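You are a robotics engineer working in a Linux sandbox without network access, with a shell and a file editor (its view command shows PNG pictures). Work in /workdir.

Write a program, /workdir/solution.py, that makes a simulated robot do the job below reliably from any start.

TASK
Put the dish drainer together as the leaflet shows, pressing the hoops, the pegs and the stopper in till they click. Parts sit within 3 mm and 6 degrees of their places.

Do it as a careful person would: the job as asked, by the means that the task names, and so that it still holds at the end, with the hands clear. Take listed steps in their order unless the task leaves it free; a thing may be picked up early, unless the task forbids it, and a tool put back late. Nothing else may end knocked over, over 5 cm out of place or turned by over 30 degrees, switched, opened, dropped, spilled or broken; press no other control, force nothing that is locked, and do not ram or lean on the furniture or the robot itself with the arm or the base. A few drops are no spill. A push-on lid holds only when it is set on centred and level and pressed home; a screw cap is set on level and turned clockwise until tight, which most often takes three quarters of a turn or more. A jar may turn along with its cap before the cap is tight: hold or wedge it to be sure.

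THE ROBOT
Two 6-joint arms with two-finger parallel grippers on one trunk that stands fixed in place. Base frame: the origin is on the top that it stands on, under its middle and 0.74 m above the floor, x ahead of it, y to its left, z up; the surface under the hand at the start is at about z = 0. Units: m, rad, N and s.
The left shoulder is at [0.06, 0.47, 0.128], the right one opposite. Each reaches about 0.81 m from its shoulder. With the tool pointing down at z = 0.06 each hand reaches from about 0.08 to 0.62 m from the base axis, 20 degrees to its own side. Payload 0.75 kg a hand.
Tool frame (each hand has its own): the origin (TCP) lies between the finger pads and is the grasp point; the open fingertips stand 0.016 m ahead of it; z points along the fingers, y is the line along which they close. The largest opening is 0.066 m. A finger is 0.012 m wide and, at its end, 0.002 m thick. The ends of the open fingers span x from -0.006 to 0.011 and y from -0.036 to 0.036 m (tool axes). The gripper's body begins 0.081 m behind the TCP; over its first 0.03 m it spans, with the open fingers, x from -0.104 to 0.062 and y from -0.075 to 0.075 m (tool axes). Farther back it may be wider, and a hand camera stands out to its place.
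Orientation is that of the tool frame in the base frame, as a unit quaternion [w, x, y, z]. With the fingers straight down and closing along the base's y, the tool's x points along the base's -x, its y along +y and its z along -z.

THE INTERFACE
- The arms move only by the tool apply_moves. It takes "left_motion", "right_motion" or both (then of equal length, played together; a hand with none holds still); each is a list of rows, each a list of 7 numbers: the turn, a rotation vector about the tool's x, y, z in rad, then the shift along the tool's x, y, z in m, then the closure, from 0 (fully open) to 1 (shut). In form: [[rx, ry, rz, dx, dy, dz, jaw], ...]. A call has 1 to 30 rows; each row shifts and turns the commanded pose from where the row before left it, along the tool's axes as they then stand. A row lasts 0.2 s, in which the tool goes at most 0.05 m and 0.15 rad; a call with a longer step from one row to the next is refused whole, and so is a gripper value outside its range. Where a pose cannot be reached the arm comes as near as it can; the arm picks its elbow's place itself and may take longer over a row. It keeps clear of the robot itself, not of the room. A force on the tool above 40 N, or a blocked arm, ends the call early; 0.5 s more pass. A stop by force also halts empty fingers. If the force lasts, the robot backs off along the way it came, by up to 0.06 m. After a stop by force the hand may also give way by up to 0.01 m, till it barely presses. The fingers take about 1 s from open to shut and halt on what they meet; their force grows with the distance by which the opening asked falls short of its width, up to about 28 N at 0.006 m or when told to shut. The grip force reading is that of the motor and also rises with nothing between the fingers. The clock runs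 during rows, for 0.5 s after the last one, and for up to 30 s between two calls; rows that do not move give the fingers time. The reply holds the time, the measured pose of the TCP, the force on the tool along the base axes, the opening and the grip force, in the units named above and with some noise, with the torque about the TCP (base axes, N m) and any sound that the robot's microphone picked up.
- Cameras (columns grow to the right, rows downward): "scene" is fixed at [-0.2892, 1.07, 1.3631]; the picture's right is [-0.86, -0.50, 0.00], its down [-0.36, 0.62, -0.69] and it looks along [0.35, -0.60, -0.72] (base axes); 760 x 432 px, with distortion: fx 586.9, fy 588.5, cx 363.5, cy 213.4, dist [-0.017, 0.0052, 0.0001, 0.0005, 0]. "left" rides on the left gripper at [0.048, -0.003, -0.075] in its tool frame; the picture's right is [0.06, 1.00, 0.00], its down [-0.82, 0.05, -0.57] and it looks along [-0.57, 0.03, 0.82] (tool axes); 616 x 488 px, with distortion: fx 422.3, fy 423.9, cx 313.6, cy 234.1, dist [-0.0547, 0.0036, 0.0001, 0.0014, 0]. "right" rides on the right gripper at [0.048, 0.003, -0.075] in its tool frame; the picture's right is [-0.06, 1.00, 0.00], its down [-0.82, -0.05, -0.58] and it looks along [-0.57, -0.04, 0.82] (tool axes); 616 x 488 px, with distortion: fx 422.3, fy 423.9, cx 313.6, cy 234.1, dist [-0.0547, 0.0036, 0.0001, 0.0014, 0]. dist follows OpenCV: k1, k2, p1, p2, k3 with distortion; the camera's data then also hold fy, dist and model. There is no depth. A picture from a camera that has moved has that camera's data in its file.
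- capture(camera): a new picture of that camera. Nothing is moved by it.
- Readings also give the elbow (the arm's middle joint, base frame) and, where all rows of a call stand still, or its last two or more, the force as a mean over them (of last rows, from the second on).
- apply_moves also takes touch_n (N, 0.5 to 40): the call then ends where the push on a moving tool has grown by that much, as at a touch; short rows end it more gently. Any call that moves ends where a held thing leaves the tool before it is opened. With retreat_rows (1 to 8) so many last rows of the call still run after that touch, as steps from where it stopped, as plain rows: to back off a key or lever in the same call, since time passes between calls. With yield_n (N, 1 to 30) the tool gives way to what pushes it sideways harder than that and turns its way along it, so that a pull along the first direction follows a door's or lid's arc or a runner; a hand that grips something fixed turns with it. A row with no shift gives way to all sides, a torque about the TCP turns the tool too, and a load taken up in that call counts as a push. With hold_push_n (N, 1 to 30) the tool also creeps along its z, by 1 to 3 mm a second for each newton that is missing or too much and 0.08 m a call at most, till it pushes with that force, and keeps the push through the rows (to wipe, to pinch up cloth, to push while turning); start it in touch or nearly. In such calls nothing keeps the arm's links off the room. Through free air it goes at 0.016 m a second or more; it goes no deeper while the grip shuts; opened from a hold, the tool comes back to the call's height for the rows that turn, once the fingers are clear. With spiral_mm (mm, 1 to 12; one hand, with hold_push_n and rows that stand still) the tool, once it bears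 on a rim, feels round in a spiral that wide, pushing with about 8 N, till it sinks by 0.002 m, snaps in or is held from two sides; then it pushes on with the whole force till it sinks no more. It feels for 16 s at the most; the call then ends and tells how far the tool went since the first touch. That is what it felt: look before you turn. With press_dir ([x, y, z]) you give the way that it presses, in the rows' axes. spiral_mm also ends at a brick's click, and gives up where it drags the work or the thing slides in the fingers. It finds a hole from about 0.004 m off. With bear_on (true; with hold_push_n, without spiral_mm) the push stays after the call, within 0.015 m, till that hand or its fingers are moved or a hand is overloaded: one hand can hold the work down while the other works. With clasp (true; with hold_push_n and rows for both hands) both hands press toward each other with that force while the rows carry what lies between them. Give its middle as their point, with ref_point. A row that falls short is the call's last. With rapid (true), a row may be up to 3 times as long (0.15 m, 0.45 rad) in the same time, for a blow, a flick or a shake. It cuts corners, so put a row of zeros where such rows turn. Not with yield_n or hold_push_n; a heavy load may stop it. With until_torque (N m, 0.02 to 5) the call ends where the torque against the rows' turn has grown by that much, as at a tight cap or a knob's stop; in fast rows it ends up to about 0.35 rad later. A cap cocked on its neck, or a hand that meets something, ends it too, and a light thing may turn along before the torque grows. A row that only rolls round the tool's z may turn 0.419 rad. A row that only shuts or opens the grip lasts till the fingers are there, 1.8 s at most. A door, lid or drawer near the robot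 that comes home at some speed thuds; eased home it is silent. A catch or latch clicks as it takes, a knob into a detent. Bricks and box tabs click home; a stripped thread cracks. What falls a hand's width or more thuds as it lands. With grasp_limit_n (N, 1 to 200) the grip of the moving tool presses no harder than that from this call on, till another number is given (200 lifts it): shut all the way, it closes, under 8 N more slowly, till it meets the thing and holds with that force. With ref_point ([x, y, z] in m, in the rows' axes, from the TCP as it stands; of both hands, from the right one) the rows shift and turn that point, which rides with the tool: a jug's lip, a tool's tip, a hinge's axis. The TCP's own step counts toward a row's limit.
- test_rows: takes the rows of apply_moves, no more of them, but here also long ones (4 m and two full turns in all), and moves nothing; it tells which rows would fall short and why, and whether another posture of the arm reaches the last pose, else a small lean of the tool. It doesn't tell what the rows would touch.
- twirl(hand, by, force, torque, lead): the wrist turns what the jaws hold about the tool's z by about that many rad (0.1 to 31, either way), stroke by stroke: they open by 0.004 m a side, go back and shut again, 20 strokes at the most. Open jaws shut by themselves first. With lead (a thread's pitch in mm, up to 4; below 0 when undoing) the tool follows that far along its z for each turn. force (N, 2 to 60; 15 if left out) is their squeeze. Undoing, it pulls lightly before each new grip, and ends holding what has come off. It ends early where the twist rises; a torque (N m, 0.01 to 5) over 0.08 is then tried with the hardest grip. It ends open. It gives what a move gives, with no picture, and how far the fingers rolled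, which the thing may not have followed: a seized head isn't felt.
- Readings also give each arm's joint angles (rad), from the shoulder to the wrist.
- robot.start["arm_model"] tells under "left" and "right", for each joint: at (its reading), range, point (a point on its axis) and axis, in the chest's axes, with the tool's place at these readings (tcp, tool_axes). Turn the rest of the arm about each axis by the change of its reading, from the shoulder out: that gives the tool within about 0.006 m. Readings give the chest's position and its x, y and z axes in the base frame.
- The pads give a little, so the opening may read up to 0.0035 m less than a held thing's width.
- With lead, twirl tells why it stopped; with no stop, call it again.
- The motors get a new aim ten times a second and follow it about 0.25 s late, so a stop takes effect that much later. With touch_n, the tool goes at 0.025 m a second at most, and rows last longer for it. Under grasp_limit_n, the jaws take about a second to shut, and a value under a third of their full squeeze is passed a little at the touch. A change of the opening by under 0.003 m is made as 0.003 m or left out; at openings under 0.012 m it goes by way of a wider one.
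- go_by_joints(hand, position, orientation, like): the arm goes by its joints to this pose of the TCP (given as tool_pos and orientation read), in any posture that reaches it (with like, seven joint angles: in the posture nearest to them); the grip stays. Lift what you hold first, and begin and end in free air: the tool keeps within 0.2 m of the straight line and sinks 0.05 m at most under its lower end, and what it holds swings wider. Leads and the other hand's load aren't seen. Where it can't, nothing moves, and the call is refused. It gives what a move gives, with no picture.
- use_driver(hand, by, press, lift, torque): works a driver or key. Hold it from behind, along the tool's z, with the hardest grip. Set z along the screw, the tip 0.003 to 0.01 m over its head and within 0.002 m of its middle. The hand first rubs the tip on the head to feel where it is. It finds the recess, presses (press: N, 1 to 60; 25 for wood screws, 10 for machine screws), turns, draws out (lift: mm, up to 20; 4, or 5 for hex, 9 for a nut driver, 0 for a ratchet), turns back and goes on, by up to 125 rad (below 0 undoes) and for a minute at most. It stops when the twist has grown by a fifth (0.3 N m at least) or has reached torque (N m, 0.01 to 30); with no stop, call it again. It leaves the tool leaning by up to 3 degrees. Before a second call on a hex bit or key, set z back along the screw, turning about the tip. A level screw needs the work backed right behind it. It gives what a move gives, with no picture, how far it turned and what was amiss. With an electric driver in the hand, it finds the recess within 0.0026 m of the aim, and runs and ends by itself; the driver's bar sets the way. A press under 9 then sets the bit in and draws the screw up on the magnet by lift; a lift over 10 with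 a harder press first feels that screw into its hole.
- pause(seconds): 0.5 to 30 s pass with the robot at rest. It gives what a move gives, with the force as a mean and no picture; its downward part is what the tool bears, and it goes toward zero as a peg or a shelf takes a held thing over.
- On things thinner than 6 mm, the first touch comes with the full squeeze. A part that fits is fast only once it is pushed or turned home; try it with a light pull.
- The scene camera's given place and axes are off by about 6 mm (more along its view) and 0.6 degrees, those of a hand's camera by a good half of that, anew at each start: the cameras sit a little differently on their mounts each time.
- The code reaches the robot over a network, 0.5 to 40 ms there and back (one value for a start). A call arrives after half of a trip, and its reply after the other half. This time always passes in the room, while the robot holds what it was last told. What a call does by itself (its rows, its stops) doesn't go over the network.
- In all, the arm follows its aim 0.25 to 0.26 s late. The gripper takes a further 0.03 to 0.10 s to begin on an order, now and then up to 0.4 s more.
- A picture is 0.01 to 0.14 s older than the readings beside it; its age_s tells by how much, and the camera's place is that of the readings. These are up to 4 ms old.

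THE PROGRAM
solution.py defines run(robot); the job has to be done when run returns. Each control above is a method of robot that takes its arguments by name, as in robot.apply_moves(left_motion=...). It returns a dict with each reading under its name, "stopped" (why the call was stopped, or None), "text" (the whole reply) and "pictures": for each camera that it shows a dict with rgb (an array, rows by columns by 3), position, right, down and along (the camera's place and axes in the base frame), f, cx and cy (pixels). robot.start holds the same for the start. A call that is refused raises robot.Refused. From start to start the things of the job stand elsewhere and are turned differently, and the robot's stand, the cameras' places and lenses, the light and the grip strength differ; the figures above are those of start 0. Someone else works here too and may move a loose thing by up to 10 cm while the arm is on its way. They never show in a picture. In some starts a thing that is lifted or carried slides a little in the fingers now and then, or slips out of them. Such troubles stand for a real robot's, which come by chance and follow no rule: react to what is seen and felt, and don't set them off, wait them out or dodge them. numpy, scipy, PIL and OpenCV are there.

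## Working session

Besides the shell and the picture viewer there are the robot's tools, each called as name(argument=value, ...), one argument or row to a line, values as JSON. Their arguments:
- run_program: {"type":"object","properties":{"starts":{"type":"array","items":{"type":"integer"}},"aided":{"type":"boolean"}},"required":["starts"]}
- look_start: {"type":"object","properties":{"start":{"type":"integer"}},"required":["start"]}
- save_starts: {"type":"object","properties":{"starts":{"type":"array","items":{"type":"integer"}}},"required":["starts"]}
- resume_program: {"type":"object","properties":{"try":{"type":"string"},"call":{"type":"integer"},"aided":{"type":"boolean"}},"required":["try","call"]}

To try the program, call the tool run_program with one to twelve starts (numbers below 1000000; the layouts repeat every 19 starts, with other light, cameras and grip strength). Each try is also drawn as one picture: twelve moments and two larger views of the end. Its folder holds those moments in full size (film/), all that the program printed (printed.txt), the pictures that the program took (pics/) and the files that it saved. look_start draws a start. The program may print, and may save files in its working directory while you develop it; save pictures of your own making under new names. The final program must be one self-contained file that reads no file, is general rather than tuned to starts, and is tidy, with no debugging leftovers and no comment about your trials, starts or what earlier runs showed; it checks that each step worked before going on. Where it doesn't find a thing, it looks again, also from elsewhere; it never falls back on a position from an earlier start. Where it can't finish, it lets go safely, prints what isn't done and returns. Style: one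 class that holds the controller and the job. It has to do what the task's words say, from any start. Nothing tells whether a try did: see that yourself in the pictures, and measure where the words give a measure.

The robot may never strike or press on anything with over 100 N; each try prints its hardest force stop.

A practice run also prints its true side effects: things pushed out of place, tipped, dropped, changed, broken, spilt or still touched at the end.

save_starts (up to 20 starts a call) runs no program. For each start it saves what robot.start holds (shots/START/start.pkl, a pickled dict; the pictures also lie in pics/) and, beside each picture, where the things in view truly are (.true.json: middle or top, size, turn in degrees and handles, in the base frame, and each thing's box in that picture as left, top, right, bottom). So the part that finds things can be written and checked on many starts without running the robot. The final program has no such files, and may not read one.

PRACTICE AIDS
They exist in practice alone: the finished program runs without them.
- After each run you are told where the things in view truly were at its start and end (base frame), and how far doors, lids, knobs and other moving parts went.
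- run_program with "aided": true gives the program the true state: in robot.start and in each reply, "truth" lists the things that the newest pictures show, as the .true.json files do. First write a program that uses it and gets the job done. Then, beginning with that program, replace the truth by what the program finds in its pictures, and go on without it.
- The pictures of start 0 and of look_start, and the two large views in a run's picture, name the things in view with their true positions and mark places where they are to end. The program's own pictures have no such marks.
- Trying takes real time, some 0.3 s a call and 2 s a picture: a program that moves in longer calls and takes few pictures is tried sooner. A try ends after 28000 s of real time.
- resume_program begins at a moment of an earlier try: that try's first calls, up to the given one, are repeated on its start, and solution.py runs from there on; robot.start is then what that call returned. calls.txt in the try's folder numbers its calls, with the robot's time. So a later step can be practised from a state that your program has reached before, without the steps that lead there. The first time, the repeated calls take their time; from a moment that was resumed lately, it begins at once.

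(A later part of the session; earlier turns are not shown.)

run_program(
  starts=[3,4,6,8,10,11,12,14,16,18],
)

```text
start 3: the program ran to its end; ended at 1777 s after 885 calls; force stops 0; side effects: none; picture: runs/012_start3/film.png
truly, at the start (base frame, m): drainer base middle [0.34, 0.019, 0.018], turned -86.0 degrees; cutlery holder middle [0.272, -0.462, 0.053], turned -174.0 degrees; cutlery divider middle [0.293, -0.36, 0.066], turned -90.0 degrees; cutlery holder middle [0.377, -0.459, 0.054], turned -12.0 degrees; cutlery divider middle [0.223, -0.36, 0.066], turned -90.0 degrees; tall plate hoop middle [0.464, 0.351, 0.07], turned 6.0 degrees; tall plate hoop middle [0.42, 0.347, 0.07], turned 6.0 degrees; tall plate hoop middle [0.375, 0.342, 0.07], turned 6.0 degrees; low plate hoop middle [0.33, 0.337, 0.05], turned 6.0 degrees; low plate hoop middle [0.285, 0.333, 0.05], turned 6.0 degrees; low plate hoop middle [0.241, 0.328, 0.05], turned 6.0 degrees; low plate hoop middle [0.196, 0.323, 0.05], turned 6.0 degrees; glass peg middle [0.213, -0.237, 0.062], turned -90.0 degrees; glass peg middle [0.268, -0.237, 0.062], turned -90.0 degrees; glass peg middle [0.323, -0.237, 0.062], turned -90.0 degrees; glass peg middle [0.378, -0.237, 0.062], turned -90.0 degrees
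truly, at the end (base frame, m): drainer base middle [0.34, 0.019, 0.018], turned -86.0 degrees; cutlery holder middle [0.271, -0.12, 0.054], turned 94.0 degrees; cutlery divider middle [0.362, -0.113, 0.067], turned 94.0 degrees; cutlery holder middle [0.362, -0.114, 0.054], turned -86.0 degrees; cutlery divider middle [0.271, -0.12, 0.067], turned -87.0 degrees; tall plate hoop middle [0.284, 0.096, 0.081], turned -86.0 degrees; tall plate hoop middle [0.282, 0.131, 0.081], turned -86.0 degrees; tall plate hoop middle [0.279, 0.165, 0.081], turned 94.0 degrees; low plate hoop middle [0.292, -0.009, 0.061], turned -86.0 degrees; low plate hoop middle [0.287, 0.061, 0.061], turned -86.0 degrees; low plate hoop middle [0.289, 0.026, 0.061], turned -86.0 degrees; low plate hoop middle [0.294, -0.044, 0.061], turned 94.0 degrees; glass peg middle [0.414, 0.17, 0.073], turned -137.0 degrees; glass peg middle [0.428, -0.028, 0.073], turned 80.0 degrees; glass peg middle [0.419, 0.104, 0.073], turned 22.0 degrees; glass peg middle [0.424, 0.038, 0.073], turned -158.0 degrees
PLAN {2, 12, 7} {0}
89 the stopper is not where it was
213 injected
214 peg
457 injected
458 low hoop
527 there is no free way for the left arm
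706 injected
711 the left camera finds no place to look from
718 the holder has shifted in the fingers
The drainer is put together.
MB 361 cpu 259 calls 885

start 4: the program ran to its end; ended at 1813 s after 900 calls; force stops 0; side effects: none; picture: runs/012_start4/film.png
truly, at the start (base frame, m): drainer base middle [0.373, 0.055, 0.018], turned -93.0 degrees; cutlery holder middle [0.486, -0.242, 0.057], turned 80.0 degrees; cutlery divider middle [0.345, -0.314, 0.066], turned -87.0 degrees; cutlery holder middle [0.374, -0.385, 0.057], turned 75.0 degrees; cutlery divider middle [0.275, -0.317, 0.066], turned -87.0 degrees; tall plate hoop middle [0.515, 0.383, 0.07], turned -5.0 degrees; tall plate hoop middle [0.47, 0.387, 0.07], turned -5.0 degrees; tall plate hoop middle [0.426, 0.391, 0.07], turned -5.0 degrees; low plate hoop middle [0.381, 0.395, 0.05], turned -5.0 degrees; low plate hoop middle [0.336, 0.399, 0.05], turned -5.0 degrees; low plate hoop middle [0.291, 0.403, 0.05], turned -5.0 degrees; low plate hoop middle [0.246, 0.407, 0.05], turned -5.0 degrees; glass peg middle [0.259, -0.195, 0.062], turned -87.0 degrees; glass peg middle [0.314, -0.192, 0.062], turned -87.0 degrees; glass peg middle [0.369, -0.189, 0.062], turned -87.0 degrees; glass peg middle [0.424, -0.187, 0.062], turned -87.0 degrees
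truly, at the end (base frame, m): drainer base middle [0.373, 0.055, 0.018], turned -93.0 degrees; cutlery holder middle [0.38, -0.079, 0.054], turned -93.0 degrees; cutlery divider middle [0.425, 0.127, 0.009], turned 177.0 degrees; cutlery holder middle [0.29, -0.075, 0.054], turned 87.0 degrees; cutlery divider middle [0.379, -0.079, 0.067], turned 87.0 degrees; tall plate hoop middle [0.327, 0.137, 0.081], turned 87.0 degrees; tall plate hoop middle [0.331, 0.207, 0.081], turned -93.0 degrees; tall plate hoop middle [0.329, 0.172, 0.081], turned -93.0 degrees; low plate hoop middle [0.322, 0.033, 0.061], turned -93.0 degrees; low plate hoop middle [0.326, 0.102, 0.061], turned 87.0 degrees; low plate hoop middle [0.321, -0.002, 0.061], turned 87.0 degrees; low plate hoop middle [0.324, 0.067, 0.061], turned 87.0 degrees; glass peg middle [0.465, 0.196, 0.073], turned -103.0 degrees; glass peg middle [0.462, 0.13, 0.073], turned -3.0 degrees; glass peg middle [0.459, 0.064, 0.073], turned 15.0 degrees; glass peg middle [0.456, -0.002, 0.073], turned -6.0 degrees
PLAN {13, 14, 6} set()
396 injected
397 low hoop
724 injected
725 holder
823 injected
824 divider
886 no hand can get at the divider
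899 no hand can get at the divider
Not in place: divider
MB 365 cpu 292 calls 900

start 6: the program ran to its end; ended at 2021 s after 1015 calls; force stops 0; side effects: none; picture: runs/012_start6/film.png
truly, at the start (base frame, m): drainer base middle [0.255, 0.068, 0.018], turned 83.0 degrees; cutlery holder middle [0.452, -0.297, 0.057], turned 112.0 degrees; cutlery divider middle [0.3, -0.353, 0.066], turned -81.0 degrees; cutlery holder middle [0.358, -0.327, 0.057], turned 110.0 degrees; cutlery divider middle [0.231, -0.364, 0.066], turned -81.0 degrees; tall plate hoop middle [0.466, 0.402, 0.07], turned 5.0 degrees; tall plate hoop middle [0.421, 0.398, 0.07], turned 5.0 degrees; tall plate hoop middle [0.377, 0.393, 0.07], turned 5.0 degrees; low plate hoop middle [0.332, 0.389, 0.05], turned 5.0 degrees; low plate hoop middle [0.287, 0.385, 0.05], turned 5.0 degrees; low plate hoop middle [0.242, 0.381, 0.05], turned 5.0 degrees; low plate hoop middle [0.197, 0.376, 0.05], turned 5.0 degrees; glass peg middle [0.203, -0.244, 0.062], turned -81.0 degrees; glass peg middle [0.257, -0.235, 0.062], turned -81.0 degrees; glass peg middle [0.311, -0.227, 0.062], turned -81.0 degrees; glass peg middle [0.366, -0.219, 0.062], turned -81.0 degrees
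truly, at the end (base frame, m): drainer base middle [0.255, 0.068, 0.018], turned 83.0 degrees; cutlery holder middle [0.349, 0.193, 0.054], turned 83.0 degrees; cutlery divider middle [0.259, 0.203, 0.067], turned -96.0 degrees; cutlery holder middle [0.259, 0.204, 0.054], turned 84.0 degrees; cutlery divider middle [0.348, 0.192, 0.067], turned 83.0 degrees; tall plate hoop middle [0.291, -0.052, 0.081], turned 83.0 degrees; tall plate hoop middle [0.287, -0.086, 0.081], turned 83.0 degrees; tall plate hoop middle [0.295, -0.017, 0.081], turned 83.0 degrees; low plate hoop middle [0.312, 0.122, 0.061], turned 83.0 degrees; low plate hoop middle [0.299, 0.018, 0.061], turned -97.0 degrees; low plate hoop middle [0.303, 0.053, 0.061], turned -97.0 degrees; low plate hoop middle [0.308, 0.087, 0.061], turned -97.0 degrees; glass peg middle [0.177, 0.131, 0.073], turned 69.0 degrees; glass peg middle [0.169, 0.066, 0.073], turned -168.0 degrees; glass peg middle [0.153, -0.065, 0.073], turned -107.0 degrees; glass peg middle [0.161, 0.0, 0.073], turned 73.0 degrees
PLAN {0, 4, 6} {12}
100 injected
101 stopper
155 the stopper had to be moved into the open
347 injected
348 peg
475 injected
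476 low hoop
767 the holder is not where it was
The drainer is put together.
MB 366 cpu 309 calls 1015

start 8: the program ran to its end; ended at 3271 s after 1801 calls; force stops 10, the hardest at 45 N; side effects: none; picture: runs/012_start8/film.png
truly, at the start (base frame, m): drainer base middle [0.381, 0.073, 0.018], turned -86.0 degrees; cutlery holder middle [0.5, -0.258, 0.057], turned 62.0 degrees; cutlery divider middle [0.333, -0.316, 0.066], turned -93.0 degrees; cutlery holder middle [0.49, -0.374, 0.057], turned -108.0 degrees; cutlery divider middle [0.264, -0.312, 0.066], turned -93.0 degrees; tall plate hoop middle [0.503, 0.371, 0.07], turned -7.0 degrees; tall plate hoop middle [0.459, 0.376, 0.07], turned -7.0 degrees; tall plate hoop middle [0.414, 0.381, 0.07], turned -7.0 degrees; low plate hoop middle [0.369, 0.387, 0.05], turned -7.0 degrees; low plate hoop middle [0.325, 0.392, 0.05], turned -7.0 degrees; low plate hoop middle [0.28, 0.397, 0.05], turned -7.0 degrees; low plate hoop middle [0.235, 0.402, 0.05], turned -7.0 degrees; glass peg middle [0.26, -0.189, 0.062], turned -93.0 degrees; glass peg middle [0.315, -0.192, 0.062], turned -93.0 degrees; glass peg middle [0.37, -0.195, 0.062], turned -93.0 degrees; glass peg middle [0.425, -0.197, 0.062], turned -93.0 degrees
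truly, at the end (base frame, m): drainer base middle [0.381, 0.073, 0.018], turned -86.0 degrees; cutlery holder middle [0.313, -0.066, 0.054], turned -86.0 degrees; cutlery divider middle [0.333, -0.316, 0.066], turned -93.0 degrees; cutlery holder middle [0.403, -0.06, 0.054], turned 94.0 degrees; cutlery divider middle [0.264, -0.312, 0.066], turned -93.0 degrees; tall plate hoop middle [0.326, 0.145, 0.081], turned -86.0 degrees; tall plate hoop middle [0.323, 0.184, 0.081], turned -86.0 degrees; tall plate hoop middle [0.321, 0.219, 0.081], turned -86.0 degrees; low plate hoop middle [0.335, 0.01, 0.061], turned 94.0 degrees; low plate hoop middle [0.328, 0.115, 0.061], turned -86.0 degrees; low plate hoop middle [0.33, 0.08, 0.061], turned 94.0 degrees; low plate hoop middle [0.333, 0.045, 0.061], turned 94.0 degrees; glass peg middle [0.469, 0.026, 0.073], turned -111.0 degrees; glass peg middle [0.456, 0.223, 0.073], turned 1.0 degrees; glass peg middle [0.46, 0.158, 0.073], turned 24.0 degrees; glass peg middle [0.465, 0.092, 0.073], turned 0.0 degrees
nd can get at the seat of the stopper
565 no hand can get at the seat of the stopper
578 injected
579 tall hoop
697 no hand can get at the seat of the stopper
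713 injected
714 holder
825 no hand can get at the seat of the holder
858 no hand can get at the seat of the stopper
924 no hand can get at the seat of the stopper
983 the peg does not click
1011 no hand can get at the seat of the stopper
1066 the peg does not click
1095 no hand can get at the seat of the stopper
1149 the peg does not click
1183 no hand can get at the seat of the stopper
1244 the peg does not click
1275 no hand can get at the seat of the stopper
1356 no hand can get at the seat of the stopper
1443 no hand can get at the seat of the stopper
1469 no hand can get at the seat of the stopper
1540 no hand can get at the seat of the stopper
1627 no hand can get at the seat of the stopper
1703 no hand can get at the seat of the stopper
1769 the tall hoop does not click
1797 the tall hoop is not right down
Traceback (most recent call last):
  File "solution.py", line 2355, in run
    try: job.run()
         ~~~~~~~^^
  File "solution.py", line 2254, in run
    if self.attempt(lambda: self.survey(self.calibrate())) and self.assemble():
                                                               ~~~~~~~~~~~~~^^
  File "solution.py", line 2243, in assemble
    self.attempt(self.work_on, tries=1)
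    ~~~~~~~~~~~~^^^^^^^^^^^^^^^^^^^^^^^
  File "solution.py", line 2201, in attempt
    work()
    ~~~~^^
  File "solution.py", line 2222, in work_on
    self.fill(seat)
    ~~~~~~~~~^^^^^^
  File "solution.py", line 2168, in fill
    self.check(seat, watcher)
    ~~~~~~~~~~^^^^^^^^^^^^^^^
  File "solution.py", line 2133, in check
    verdict = self.sits(seat, arm, self.observe(arm, part, 3))
                                   ~~~~~~~~~~~~^^^^^^^^^^^^^^
  File "solution.py", line 1720, in observe
    self.travel(arm, Q[best], insist=False)
    ~~~~~~~~~~~^^^^^^^^^^^^^^^^^^^^^^^^^^^^
  File "solution.py", line 1373, in travel
    self.follow(arm, np.stack([np.interp(ticks, clock, joint) for joint in Q.T], 1))
    ~~~~~~~~~~~^^^^^^^^^^^^^^^^^^^^^^^^^^^^^^^^^^^^^^^^^^^^^^^^^^^^^^^^^^^^^^^^^^^^^
  File "solution.py", line 1232, in follow
    self.send(arm, aims + aims[-1:])
    ~~~~~~~~~^^^^^^^^^^^^^^^^^^^^^^^
  File "solution.py", line 2326, in send
    if s.robot.n>1800: raise RuntimeError('too long')
                       ^^^^^^^^^^^^^^^^^^^^^^^^^^^^^^
RuntimeError: too long
MB 368 cpu 366 calls 1801

start 10: the program ran to its end; ended at 3282 s after 1801 calls; force stops 5, the hardest at 51 N; side effects: none; picture: runs/012_start10/film.png
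truly, at the start (base frame, m): drainer base middle [0.357, 0.052, 0.018], turned 84.0 degrees; cutlery holder middle [0.286, -0.405, 0.054], turned 68.0 degrees; cutlery divider middle [0.343, -0.31, 0.066], turned -90.0 degrees; cutlery holder middle [0.537, -0.306, 0.055], turned -116.0 degrees; cutlery divider middle [0.273, -0.31, 0.066], turned -90.0 degrees; tall plate hoop middle [0.509, 0.401, 0.07], turned 3.0 degrees; tall plate hoop middle [0.464, 0.399, 0.07], turned 3.0 degrees; tall plate hoop middle [0.419, 0.396, 0.07], turned 3.0 degrees; low plate hoop middle [0.374, 0.393, 0.05], turned 3.0 degrees; low plate hoop middle [0.329, 0.391, 0.05], turned 3.0 degrees; low plate hoop middle [0.285, 0.388, 0.05], turned 3.0 degrees; low plate hoop middle [0.24, 0.385, 0.05], turned 3.0 degrees; glass peg middle [0.263, -0.187, 0.062], turned -90.0 degrees; glass peg middle [0.318, -0.187, 0.062], turned -90.0 degrees; glass peg middle [0.373, -0.187, 0.062], turned -90.0 degrees; glass peg middle [0.428, -0.187, 0.062], turned -90.0 degrees
truly, at the end (base frame, m): drainer base middle [0.357, 0.052, 0.018], turned 84.0 degrees; cutlery holder middle [0.286, -0.405, 0.054], turned 68.0 degrees; cutlery divider middle [0.343, -0.31, 0.066], turned -90.0 degrees; cutlery holder middle [0.537, -0.306, 0.055], turned -116.0 degrees; cutlery divider middle [0.273, -0.31, 0.066], turned -90.0 degrees; tall plate hoop middle [0.394, -0.068, 0.081], turned 84.0 degrees; tall plate hoop middle [0.39, -0.103, 0.081], turned 84.0 degrees; tall plate hoop middle [0.351, 0.407, 0.014], turned -3.0 degrees; low plate hoop middle [0.413, 0.106, 0.061], turned 84.0 degrees; low plate hoop middle [0.402, 0.001, 0.061], turned -96.0 degrees; low plate hoop middle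 [0.406, 0.036, 0.061], turned -96.0 degrees; low plate hoop middle [0.409, 0.071, 0.061], turned -96.0 degrees; glass peg middle [0.256, -0.083, 0.073], turned -7.0 degrees; glass peg middle [0.264, -0.017, 0.073], turned 74.0 degrees; drain stopper middle [0.28, 0.196, 0.023], turned 33.0 degrees; leaflet middle [0.643, 0.055, 0.133], turned -89.0 degrees
PLAN {9, 2, 13} set()
192 injected
193 peg
295 the peg could not be reached
535 injected
536 tall hoop
617 the stopper does not click
697 the peg does not click
795 the peg does not click
876 the peg does not click
957 the peg does not click
1111 the low hoop does not click
1216 the low hoop does not click
1415 the tall hoop is not where it was
1479 the stopper does not sit in its place
1634 no stopper is to be seen
1666 no stopper is to be seen
1696 no stopper is to be seen
1729 no stopper is to be seen
1759 no stopper is to be seen
1797 no stopper is to be seen
Traceback (most recent call last):
  File "solution.py", line 2355, in run
    try: job.run()
         ~~~~~~~^^
  File "solution.py", line 2254, in run
    if self.attempt(lambda: self.survey(self.calibrate())) and self.assemble():
                                                               ~~~~~~~~~~~~~^^
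  File "solution.py", line 2243, in assemble
    self.attempt(self.work_on, tries=1)
    ~~~~~~~~~~~~^^^^^^^^^^^^^^^^^^^^^^^
  File "solution.py", line 2201, in attempt
    work()
    ~~~~^^
  File "solution.py", line 2222, in work_on
    self.fill(seat)
    ~~~~~~~~~^^^^^^
  File "solution.py", line 2168, in fill
    self.check(seat, watcher)
    ~~~~~~~~~~^^^^^^^^^^^^^^^
  File "solution.py", line 2133, in check
    verdict = self.sits(seat, arm, self.observe(arm, part, 3))
                                   ~~~~~~~~~~~~^^^^^^^^^^^^^^
  File "solution.py", line 1720, in observe
    self.travel(arm, Q[best], insist=False)
    ~~~~~~~~~~~^^^^^^^^^^^^^^^^^^^^^^^^^^^^
  File "solution.py", line 1373, in travel
    self.follow(arm, np.stack([np.interp(ticks, clock, joint) for joint in Q.T], 1))
    ~~~~~~~~~~~^^^^^^^^^^^^^^^^^^^^^^^^^^^^^^^^^^^^^^^^^^^^^^^^^^^^^^^^^^^^^^^^^^^^^
  File "solution.py", line 1232, in follow
    self.send(arm, aims + aims[-1:])
    ~~~~~~~~~^^^^^^^^^^^^^^^^^^^^^^^
  File "solution.py", line 2326, in send
    if s.robot.n>1800: raise RuntimeError('too long')
                       ^^^^^^^^^^^^^^^^^^^^^^^^^^^^^^
RuntimeError: too long
MB 422 cpu 419 calls 1801

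start 11: the program ran to its end; ended at 2178 s after 1034 calls; force stops 0; side effects: none; picture: runs/012_start11/film.png
truly, at the start (base frame, m): drainer base middle [0.382, 0.07, 0.018], turned -95.0 degrees; cutlery holder middle [0.429, -0.26, 0.057], turned -122.0 degrees; cutlery divider middle [0.343, -0.31, 0.066], turned -90.0 degrees; cutlery divider middle [0.273, -0.31, 0.066], turned -90.0 degrees; tall plate hoop middle [0.512, 0.375, 0.07], turned -1.0 degrees; tall plate hoop middle [0.467, 0.376, 0.07], turned -1.0 degrees; tall plate hoop middle [0.422, 0.377, 0.07], turned -1.0 degrees; low plate hoop middle [0.377, 0.378, 0.05], turned -1.0 degrees; low plate hoop middle [0.332, 0.379, 0.05], turned -1.0 degrees; low plate hoop middle [0.287, 0.38, 0.05], turned -1.0 degrees; low plate hoop middle [0.242, 0.38, 0.05], turned -1.0 degrees; glass peg middle [0.263, -0.187, 0.062], turned -90.0 degrees; glass peg middle [0.318, -0.187, 0.062], turned -90.0 degrees; glass peg middle [0.373, -0.187, 0.062], turned -90.0 degrees; glass peg middle [0.428, -0.187, 0.062], turned -90.0 degrees; drain stopper middle [0.314, -0.327, 0.021], turned 18.0 degrees
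truly, at the end (base frame, m): drainer base middle [0.381, 0.071, 0.018], turned -96.0 degrees; cutlery holder middle [0.381, -0.064, 0.054], turned 84.0 degrees; cutlery divider middle [0.29, -0.055, 0.067], turned -96.0 degrees; cutlery holder middle [0.29, -0.055, 0.054], turned 84.0 degrees; cutlery divider middle [0.381, -0.064, 0.067], turned 84.0 degrees; tall plate hoop middle [0.34, 0.155, 0.081], turned -96.0 degrees; tall plate hoop middle [0.346, 0.225, 0.081], turned -96.0 degrees; tall plate hoop middle [0.343, 0.19, 0.081], turned -95.0 degrees; low plate hoop middle [0.326, 0.016, 0.061], turned -96.0 degrees; low plate hoop middle [0.336, 0.121, 0.061], turned 84.0 degrees; low plate hoop middle [0.333, 0.086, 0.061], turned -96.0 degrees; low plate hoop middle [0.329, 0.051, 0.061], turned -96.0 degrees; glass peg middle [0.48, 0.207, 0.073], turned 14.0 degrees; glass peg middle [0.474, 0.141, 0.073], turned -7.0 degrees; glass peg middle [0.467, 0.076, 0.073], turned 10.0 degrees; glass peg middle [0.461, 0.01, 0.073], turned -122.0 degrees
PLAN {12, 4, 14} {12}
265 injected
266 peg
618 the holder is not where it was
653 injected
654 holder
755 the right arm was stopped: stopped in row 7 (right hand): th
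756 holder
786 the right arm was stopped: stopped in row 7 (right hand): th
787 holder
854 injected
855 divider
The drainer is put together.
MB 368 cpu 423 calls 1034

start 12: the program ran to its end; ended at 2098 s after 1024 calls; force stops 0; side effects: none; picture: runs/012_start12/film.png
truly, at the start (base frame, m): drainer base middle [0.303, 0.07, 0.018], turned -4.0 degrees; cutlery holder middle [0.469, -0.262, 0.057], turned -90.0 degrees; cutlery divider middle [0.344, -0.302, 0.066], turned -90.0 degrees; cutlery holder middle [0.505, -0.365, 0.057], turned -142.0 degrees; cutlery divider middle [0.274, -0.302, 0.066], turned -90.0 degrees; tall plate hoop middle [0.494, 0.403, 0.07], turned -4.0 degrees; tall plate hoop middle [0.449, 0.407, 0.07], turned -4.0 degrees; tall plate hoop middle [0.404, 0.41, 0.07], turned -4.0 degrees; low plate hoop middle [0.359, 0.414, 0.05], turned -4.0 degrees; low plate hoop middle [0.314, 0.417, 0.05], turned -4.0 degrees; low plate hoop middle [0.27, 0.421, 0.05], turned -4.0 degrees; low plate hoop middle [0.225, 0.424, 0.05], turned -4.0 degrees; glass peg middle [0.264, -0.179, 0.062], turned -90.0 degrees; glass peg middle [0.319, -0.179, 0.062], turned -90.0 degrees; glass peg middle [0.374, -0.179, 0.062], turned -90.0 degrees; glass peg middle [0.429, -0.179, 0.062], turned -90.0 degrees
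truly, at the end (base frame, m): drainer base middle [0.302, 0.07, 0.018], turned -4.0 degrees; cutlery holder middle [0.437, 0.074, 0.054], turned -4.0 degrees; cutlery divider middle [0.433, -0.016, 0.067], turned -3.0 degrees; cutlery holder middle [0.433, -0.016, 0.054], turned -3.0 degrees; cutlery divider middle [0.437, 0.074, 0.067], turned 176.0 degrees; tall plate hoop middle [0.219, 0.025, 0.081], turned 176.0 degrees; tall plate hoop middle [0.184, 0.028, 0.081], turned -4.0 degrees; tall plate hoop middle [0.149, 0.03, 0.081], turned 176.0 degrees; low plate hoop middle [0.359, 0.016, 0.061], turned 176.0 degrees; low plate hoop middle [0.254, 0.023, 0.061], turned -4.0 degrees; low plate hoop middle [0.289, 0.021, 0.061], turned -4.0 degrees; low plate hoop middle [0.324, 0.018, 0.061], turned 176.0 degrees; glass peg middle [0.163, 0.164, 0.073], turned 25.0 degrees; glass peg middle [0.229, 0.16, 0.073], turned 5.0 degrees; glass peg middle [0.361, 0.151, 0.073], turned -133.0 degrees; glass peg middle [0.295, 0.156, 0.073], turned 22.0 degrees
PLAN {3, 12, 14} set()
313 injected
314 peg
384 the peg is not in the fingers
724 injected
749 the holder has shifted in the fingers
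836 injected
837 divider
942 the divider is not where it was
The drainer is put together.
MB 361 cpu 317 calls 1024

start 14: the program ran to its end; ended at 1945 s after 958 calls; force stops 0; side effects: none; picture: runs/012_start14/film.png
truly, at the start (base frame, m): drainer base middle [0.383, 0.063, 0.018], turned -91.0 degrees; cutlery holder middle [0.418, -0.271, 0.057], turned 68.0 degrees; cutlery divider middle [0.343, -0.31, 0.066], turned -90.0 degrees; cutlery holder middle [0.535, -0.4, 0.054], turned 58.0 degrees; cutlery divider middle [0.273, -0.31, 0.066], turned -90.0 degrees; tall plate hoop middle [0.501, 0.406, 0.07], turned -1.0 degrees; tall plate hoop middle [0.456, 0.407, 0.07], turned -1.0 degrees; tall plate hoop middle [0.411, 0.408, 0.07], turned -1.0 degrees; low plate hoop middle [0.366, 0.409, 0.05], turned -1.0 degrees; low plate hoop middle [0.321, 0.41, 0.05], turned -1.0 degrees; low plate hoop middle [0.276, 0.411, 0.05], turned -1.0 degrees; low plate hoop middle [0.231, 0.412, 0.05], turned -1.0 degrees; glass peg middle [0.263, -0.187, 0.062], turned -90.0 degrees; glass peg middle [0.318, -0.187, 0.062], turned -90.0 degrees; glass peg middle [0.373, -0.187, 0.062], turned -90.0 degrees; glass peg middle [0.428, -0.187, 0.062], turned -90.0 degrees
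truly, at the end (base frame, m): drainer base middle [0.383, 0.063, 0.018], turned -91.0 degrees; cutlery holder middle [0.393, -0.071, 0.054], turned -91.0 degrees; cutlery divider middle [0.303, -0.07, 0.067], turned -91.0 degrees; cutlery holder middle [0.304, -0.07, 0.054], turned 89.0 degrees; cutlery divider middle [0.393, -0.07, 0.067], turned 89.0 degrees; tall plate hoop middle [0.334, 0.144, 0.081], turned -91.0 degrees; tall plate hoop middle [0.335, 0.214, 0.081], turned -91.0 degrees; tall plate hoop middle [0.334, 0.179, 0.081], turned -91.0 degrees; low plate hoop middle [0.332, 0.004, 0.061], turned 89.0 degrees; low plate hoop middle [0.333, 0.109, 0.061], turned 89.0 degrees; low plate hoop middle [0.333, 0.074, 0.061], turned -91.0 degrees; low plate hoop middle [0.332, 0.039, 0.061], turned -91.0 degrees; glass peg middle [0.47, 0.207, 0.073], turned 18.0 degrees; glass peg middle [0.469, 0.141, 0.073], turned -23.0 degrees; glass peg middle [0.468, 0.075, 0.073], turned 16.0 degrees; glass peg middle [0.467, 0.009, 0.073], turned -5.0 degrees
PLAN {0, 13, 14} {13}
99 injected
100 stopper
366 the left arm was stopped: stopped in row 7 (left hand): the 
367 low hoop
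646 the holder is not where it was
675 injected
676 holder
787 injected
788 divider
818 tray
The drainer is put together.
MB 361 cpu 312 calls 958

start 16: the program ran to its end; ended at 3094 s after 1604 calls; force stops 0; side effects: dd wall1 on the floor; picture: runs/012_start16/film.png
truly, at the start (base frame, m): drainer base middle [0.303, 0.067, 0.018], turned -19.0 degrees; cutlery holder middle [0.413, -0.321, 0.057], turned -131.0 degrees; cutlery divider middle [0.346, -0.308, 0.066], turned -87.0 degrees; cutlery holder middle [0.511, -0.372, 0.057], turned 178.0 degrees; cutlery divider middle [0.277, -0.311, 0.066], turned -87.0 degrees; tall plate hoop middle [0.502, 0.407, 0.07], turned 5.0 degrees; tall plate hoop middle [0.457, 0.403, 0.07], turned 5.0 degrees; tall plate hoop middle [0.412, 0.399, 0.07], turned 5.0 degrees; low plate hoop middle [0.368, 0.395, 0.05], turned 5.0 degrees; low plate hoop middle [0.323, 0.392, 0.05], turned 5.0 degrees; low plate hoop middle [0.278, 0.388, 0.05], turned 5.0 degrees; low plate hoop middle [0.233, 0.384, 0.05], turned 5.0 degrees; glass peg middle [0.261, -0.188, 0.062], turned -87.0 degrees; glass peg middle [0.316, -0.186, 0.062], turned -87.0 degrees; glass peg middle [0.371, -0.183, 0.062], turned -87.0 degrees; glass peg middle [0.426, -0.181, 0.062], turned -87.0 degrees
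truly, at the end (base frame, m): drainer base middle [0.303, 0.066, 0.018], turned -19.0 degrees; cutlery holder middle [0.406, -0.051, 0.054], turned -19.0 degrees; cutlery divider middle [0.435, 0.033, 0.067], turned 161.0 degrees; cutlery holder middle [0.435, 0.032, 0.054], turned 161.0 degrees; tall plate hoop middle [0.211, 0.045, 0.081], turned 161.0 degrees; tall plate hoop middle [0.178, 0.056, 0.081], turned 161.0 degrees; tall plate hoop middle [0.145, 0.068, 0.081], turned 161.0 degrees; low plate hoop middle [0.343, -0.001, 0.061], turned -19.0 degrees; low plate hoop middle [0.244, 0.034, 0.061], turned -19.0 degrees; low plate hoop middle [0.277, 0.022, 0.061], turned 161.0 degrees; low plate hoop middle [0.31, 0.011, 0.061], turned -19.0 degrees; glass peg middle [0.194, 0.194, 0.073], turned 9.0 degrees; glass peg middle [0.256, 0.172, 0.073], turned 47.0 degrees; glass peg middle [0.318, 0.151, 0.073], turned 26.0 degrees; glass peg middle [0.381, 0.129, 0.073], turned 9.0 degrees; hoop board middle [0.368, 0.395, 0.016], turned -85.0 degrees
PLAN {9, 2, 14} set()
188 injected
216 the peg has shifted in the fingers
446 the left arm was stopped: stopped in row 5 (left hand): the 
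447 low hoop
536 injected
537 tall hoop
669 the tall hoop has shifted in the fingers
1037 the holder does not go into its seat
1057 the holder has shifted in the fingers
1159 the divider is not where it was
1329 injected
1330 divider
1368 the divider is not where it was
1451 no divider is to be seen
1603 no divider is to be seen
Not in place: divider
MB 362 cpu 562 calls 1604

start 18: the program ran to its end; ended at 2383 s after 1199 calls; force stops 0; side effects: none; picture: runs/012_start18/film.png
truly, at the start (base frame, m): drainer base middle [0.282, -0.013, 0.018], turned -171.0 degrees; cutlery holder middle [0.349, -0.287, 0.057], turned -102.0 degrees; cutlery divider middle [0.286, -0.359, 0.066], turned -86.0 degrees; cutlery holder middle [0.459, -0.309, 0.057], turned -43.0 degrees; cutlery divider middle [0.216, -0.364, 0.066], turned -86.0 degrees; tall plate hoop middle [0.447, 0.308, 0.07], turned -9.0 degrees; tall plate hoop middle [0.402, 0.316, 0.07], turned -9.0 degrees; tall plate hoop middle [0.358, 0.323, 0.07], turned -9.0 degrees; low plate hoop middle [0.313, 0.33, 0.05], turned -9.0 degrees; low plate hoop middle [0.269, 0.337, 0.05], turned -9.0 degrees; low plate hoop middle [0.224, 0.345, 0.05], turned -9.0 degrees; low plate hoop middle [0.18, 0.352, 0.05], turned -9.0 degrees; glass peg middle [0.198, -0.242, 0.062], turned -86.0 degrees; glass peg middle [0.253, -0.238, 0.062], turned -86.0 degrees; glass peg middle [0.308, -0.235, 0.062], turned -86.0 degrees; glass peg middle [0.363, -0.231, 0.062], turned -86.0 degrees
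truly, at the end (base frame, m): drainer base middle [0.282, -0.013, 0.018], turned -171.0 degrees; cutlery holder middle [0.151, -0.047, 0.054], turned 8.0 degrees; cutlery divider middle [0.151, -0.047, 0.067], turned -172.0 degrees; cutlery holder middle [0.136, 0.041, 0.054], turned 9.0 degrees; cutlery divider middle [0.136, 0.041, 0.067], turned -171.0 degrees; tall plate hoop middle [0.422, 0.061, 0.081], turned 9.0 degrees; tall plate hoop middle [0.387, 0.055, 0.081], turned 9.0 degrees; tall plate hoop middle [0.353, 0.049, 0.081], turned -171.0 degrees; low plate hoop middle [0.214, 0.026, 0.061], turned -171.0 degrees; low plate hoop middle [0.318, 0.044, 0.061], turned 9.0 degrees; low plate hoop middle [0.284, 0.038, 0.061], turned 9.0 degrees; low plate hoop middle [0.249, 0.032, 0.061], turned -171.0 degrees; glass peg middle [0.374, -0.084, 0.073], turned 139.0 degrees; glass peg middle [0.439, -0.073, 0.073], turned 157.0 degrees; glass peg middle [0.309, -0.095, 0.073], turned 158.0 degrees; glass peg middle [0.243, -0.106, 0.073], turned -161.0 degrees
PLAN {10, 3, 13} set()
235 injected
236 peg
278 the peg is not where it was
591 injected
592 tall hoop
777 injected
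778 holder
951 no holder is to be seen
998 no holder is to be seen
The drainer is put together.
MB 360 cpu 488 calls 1199
```

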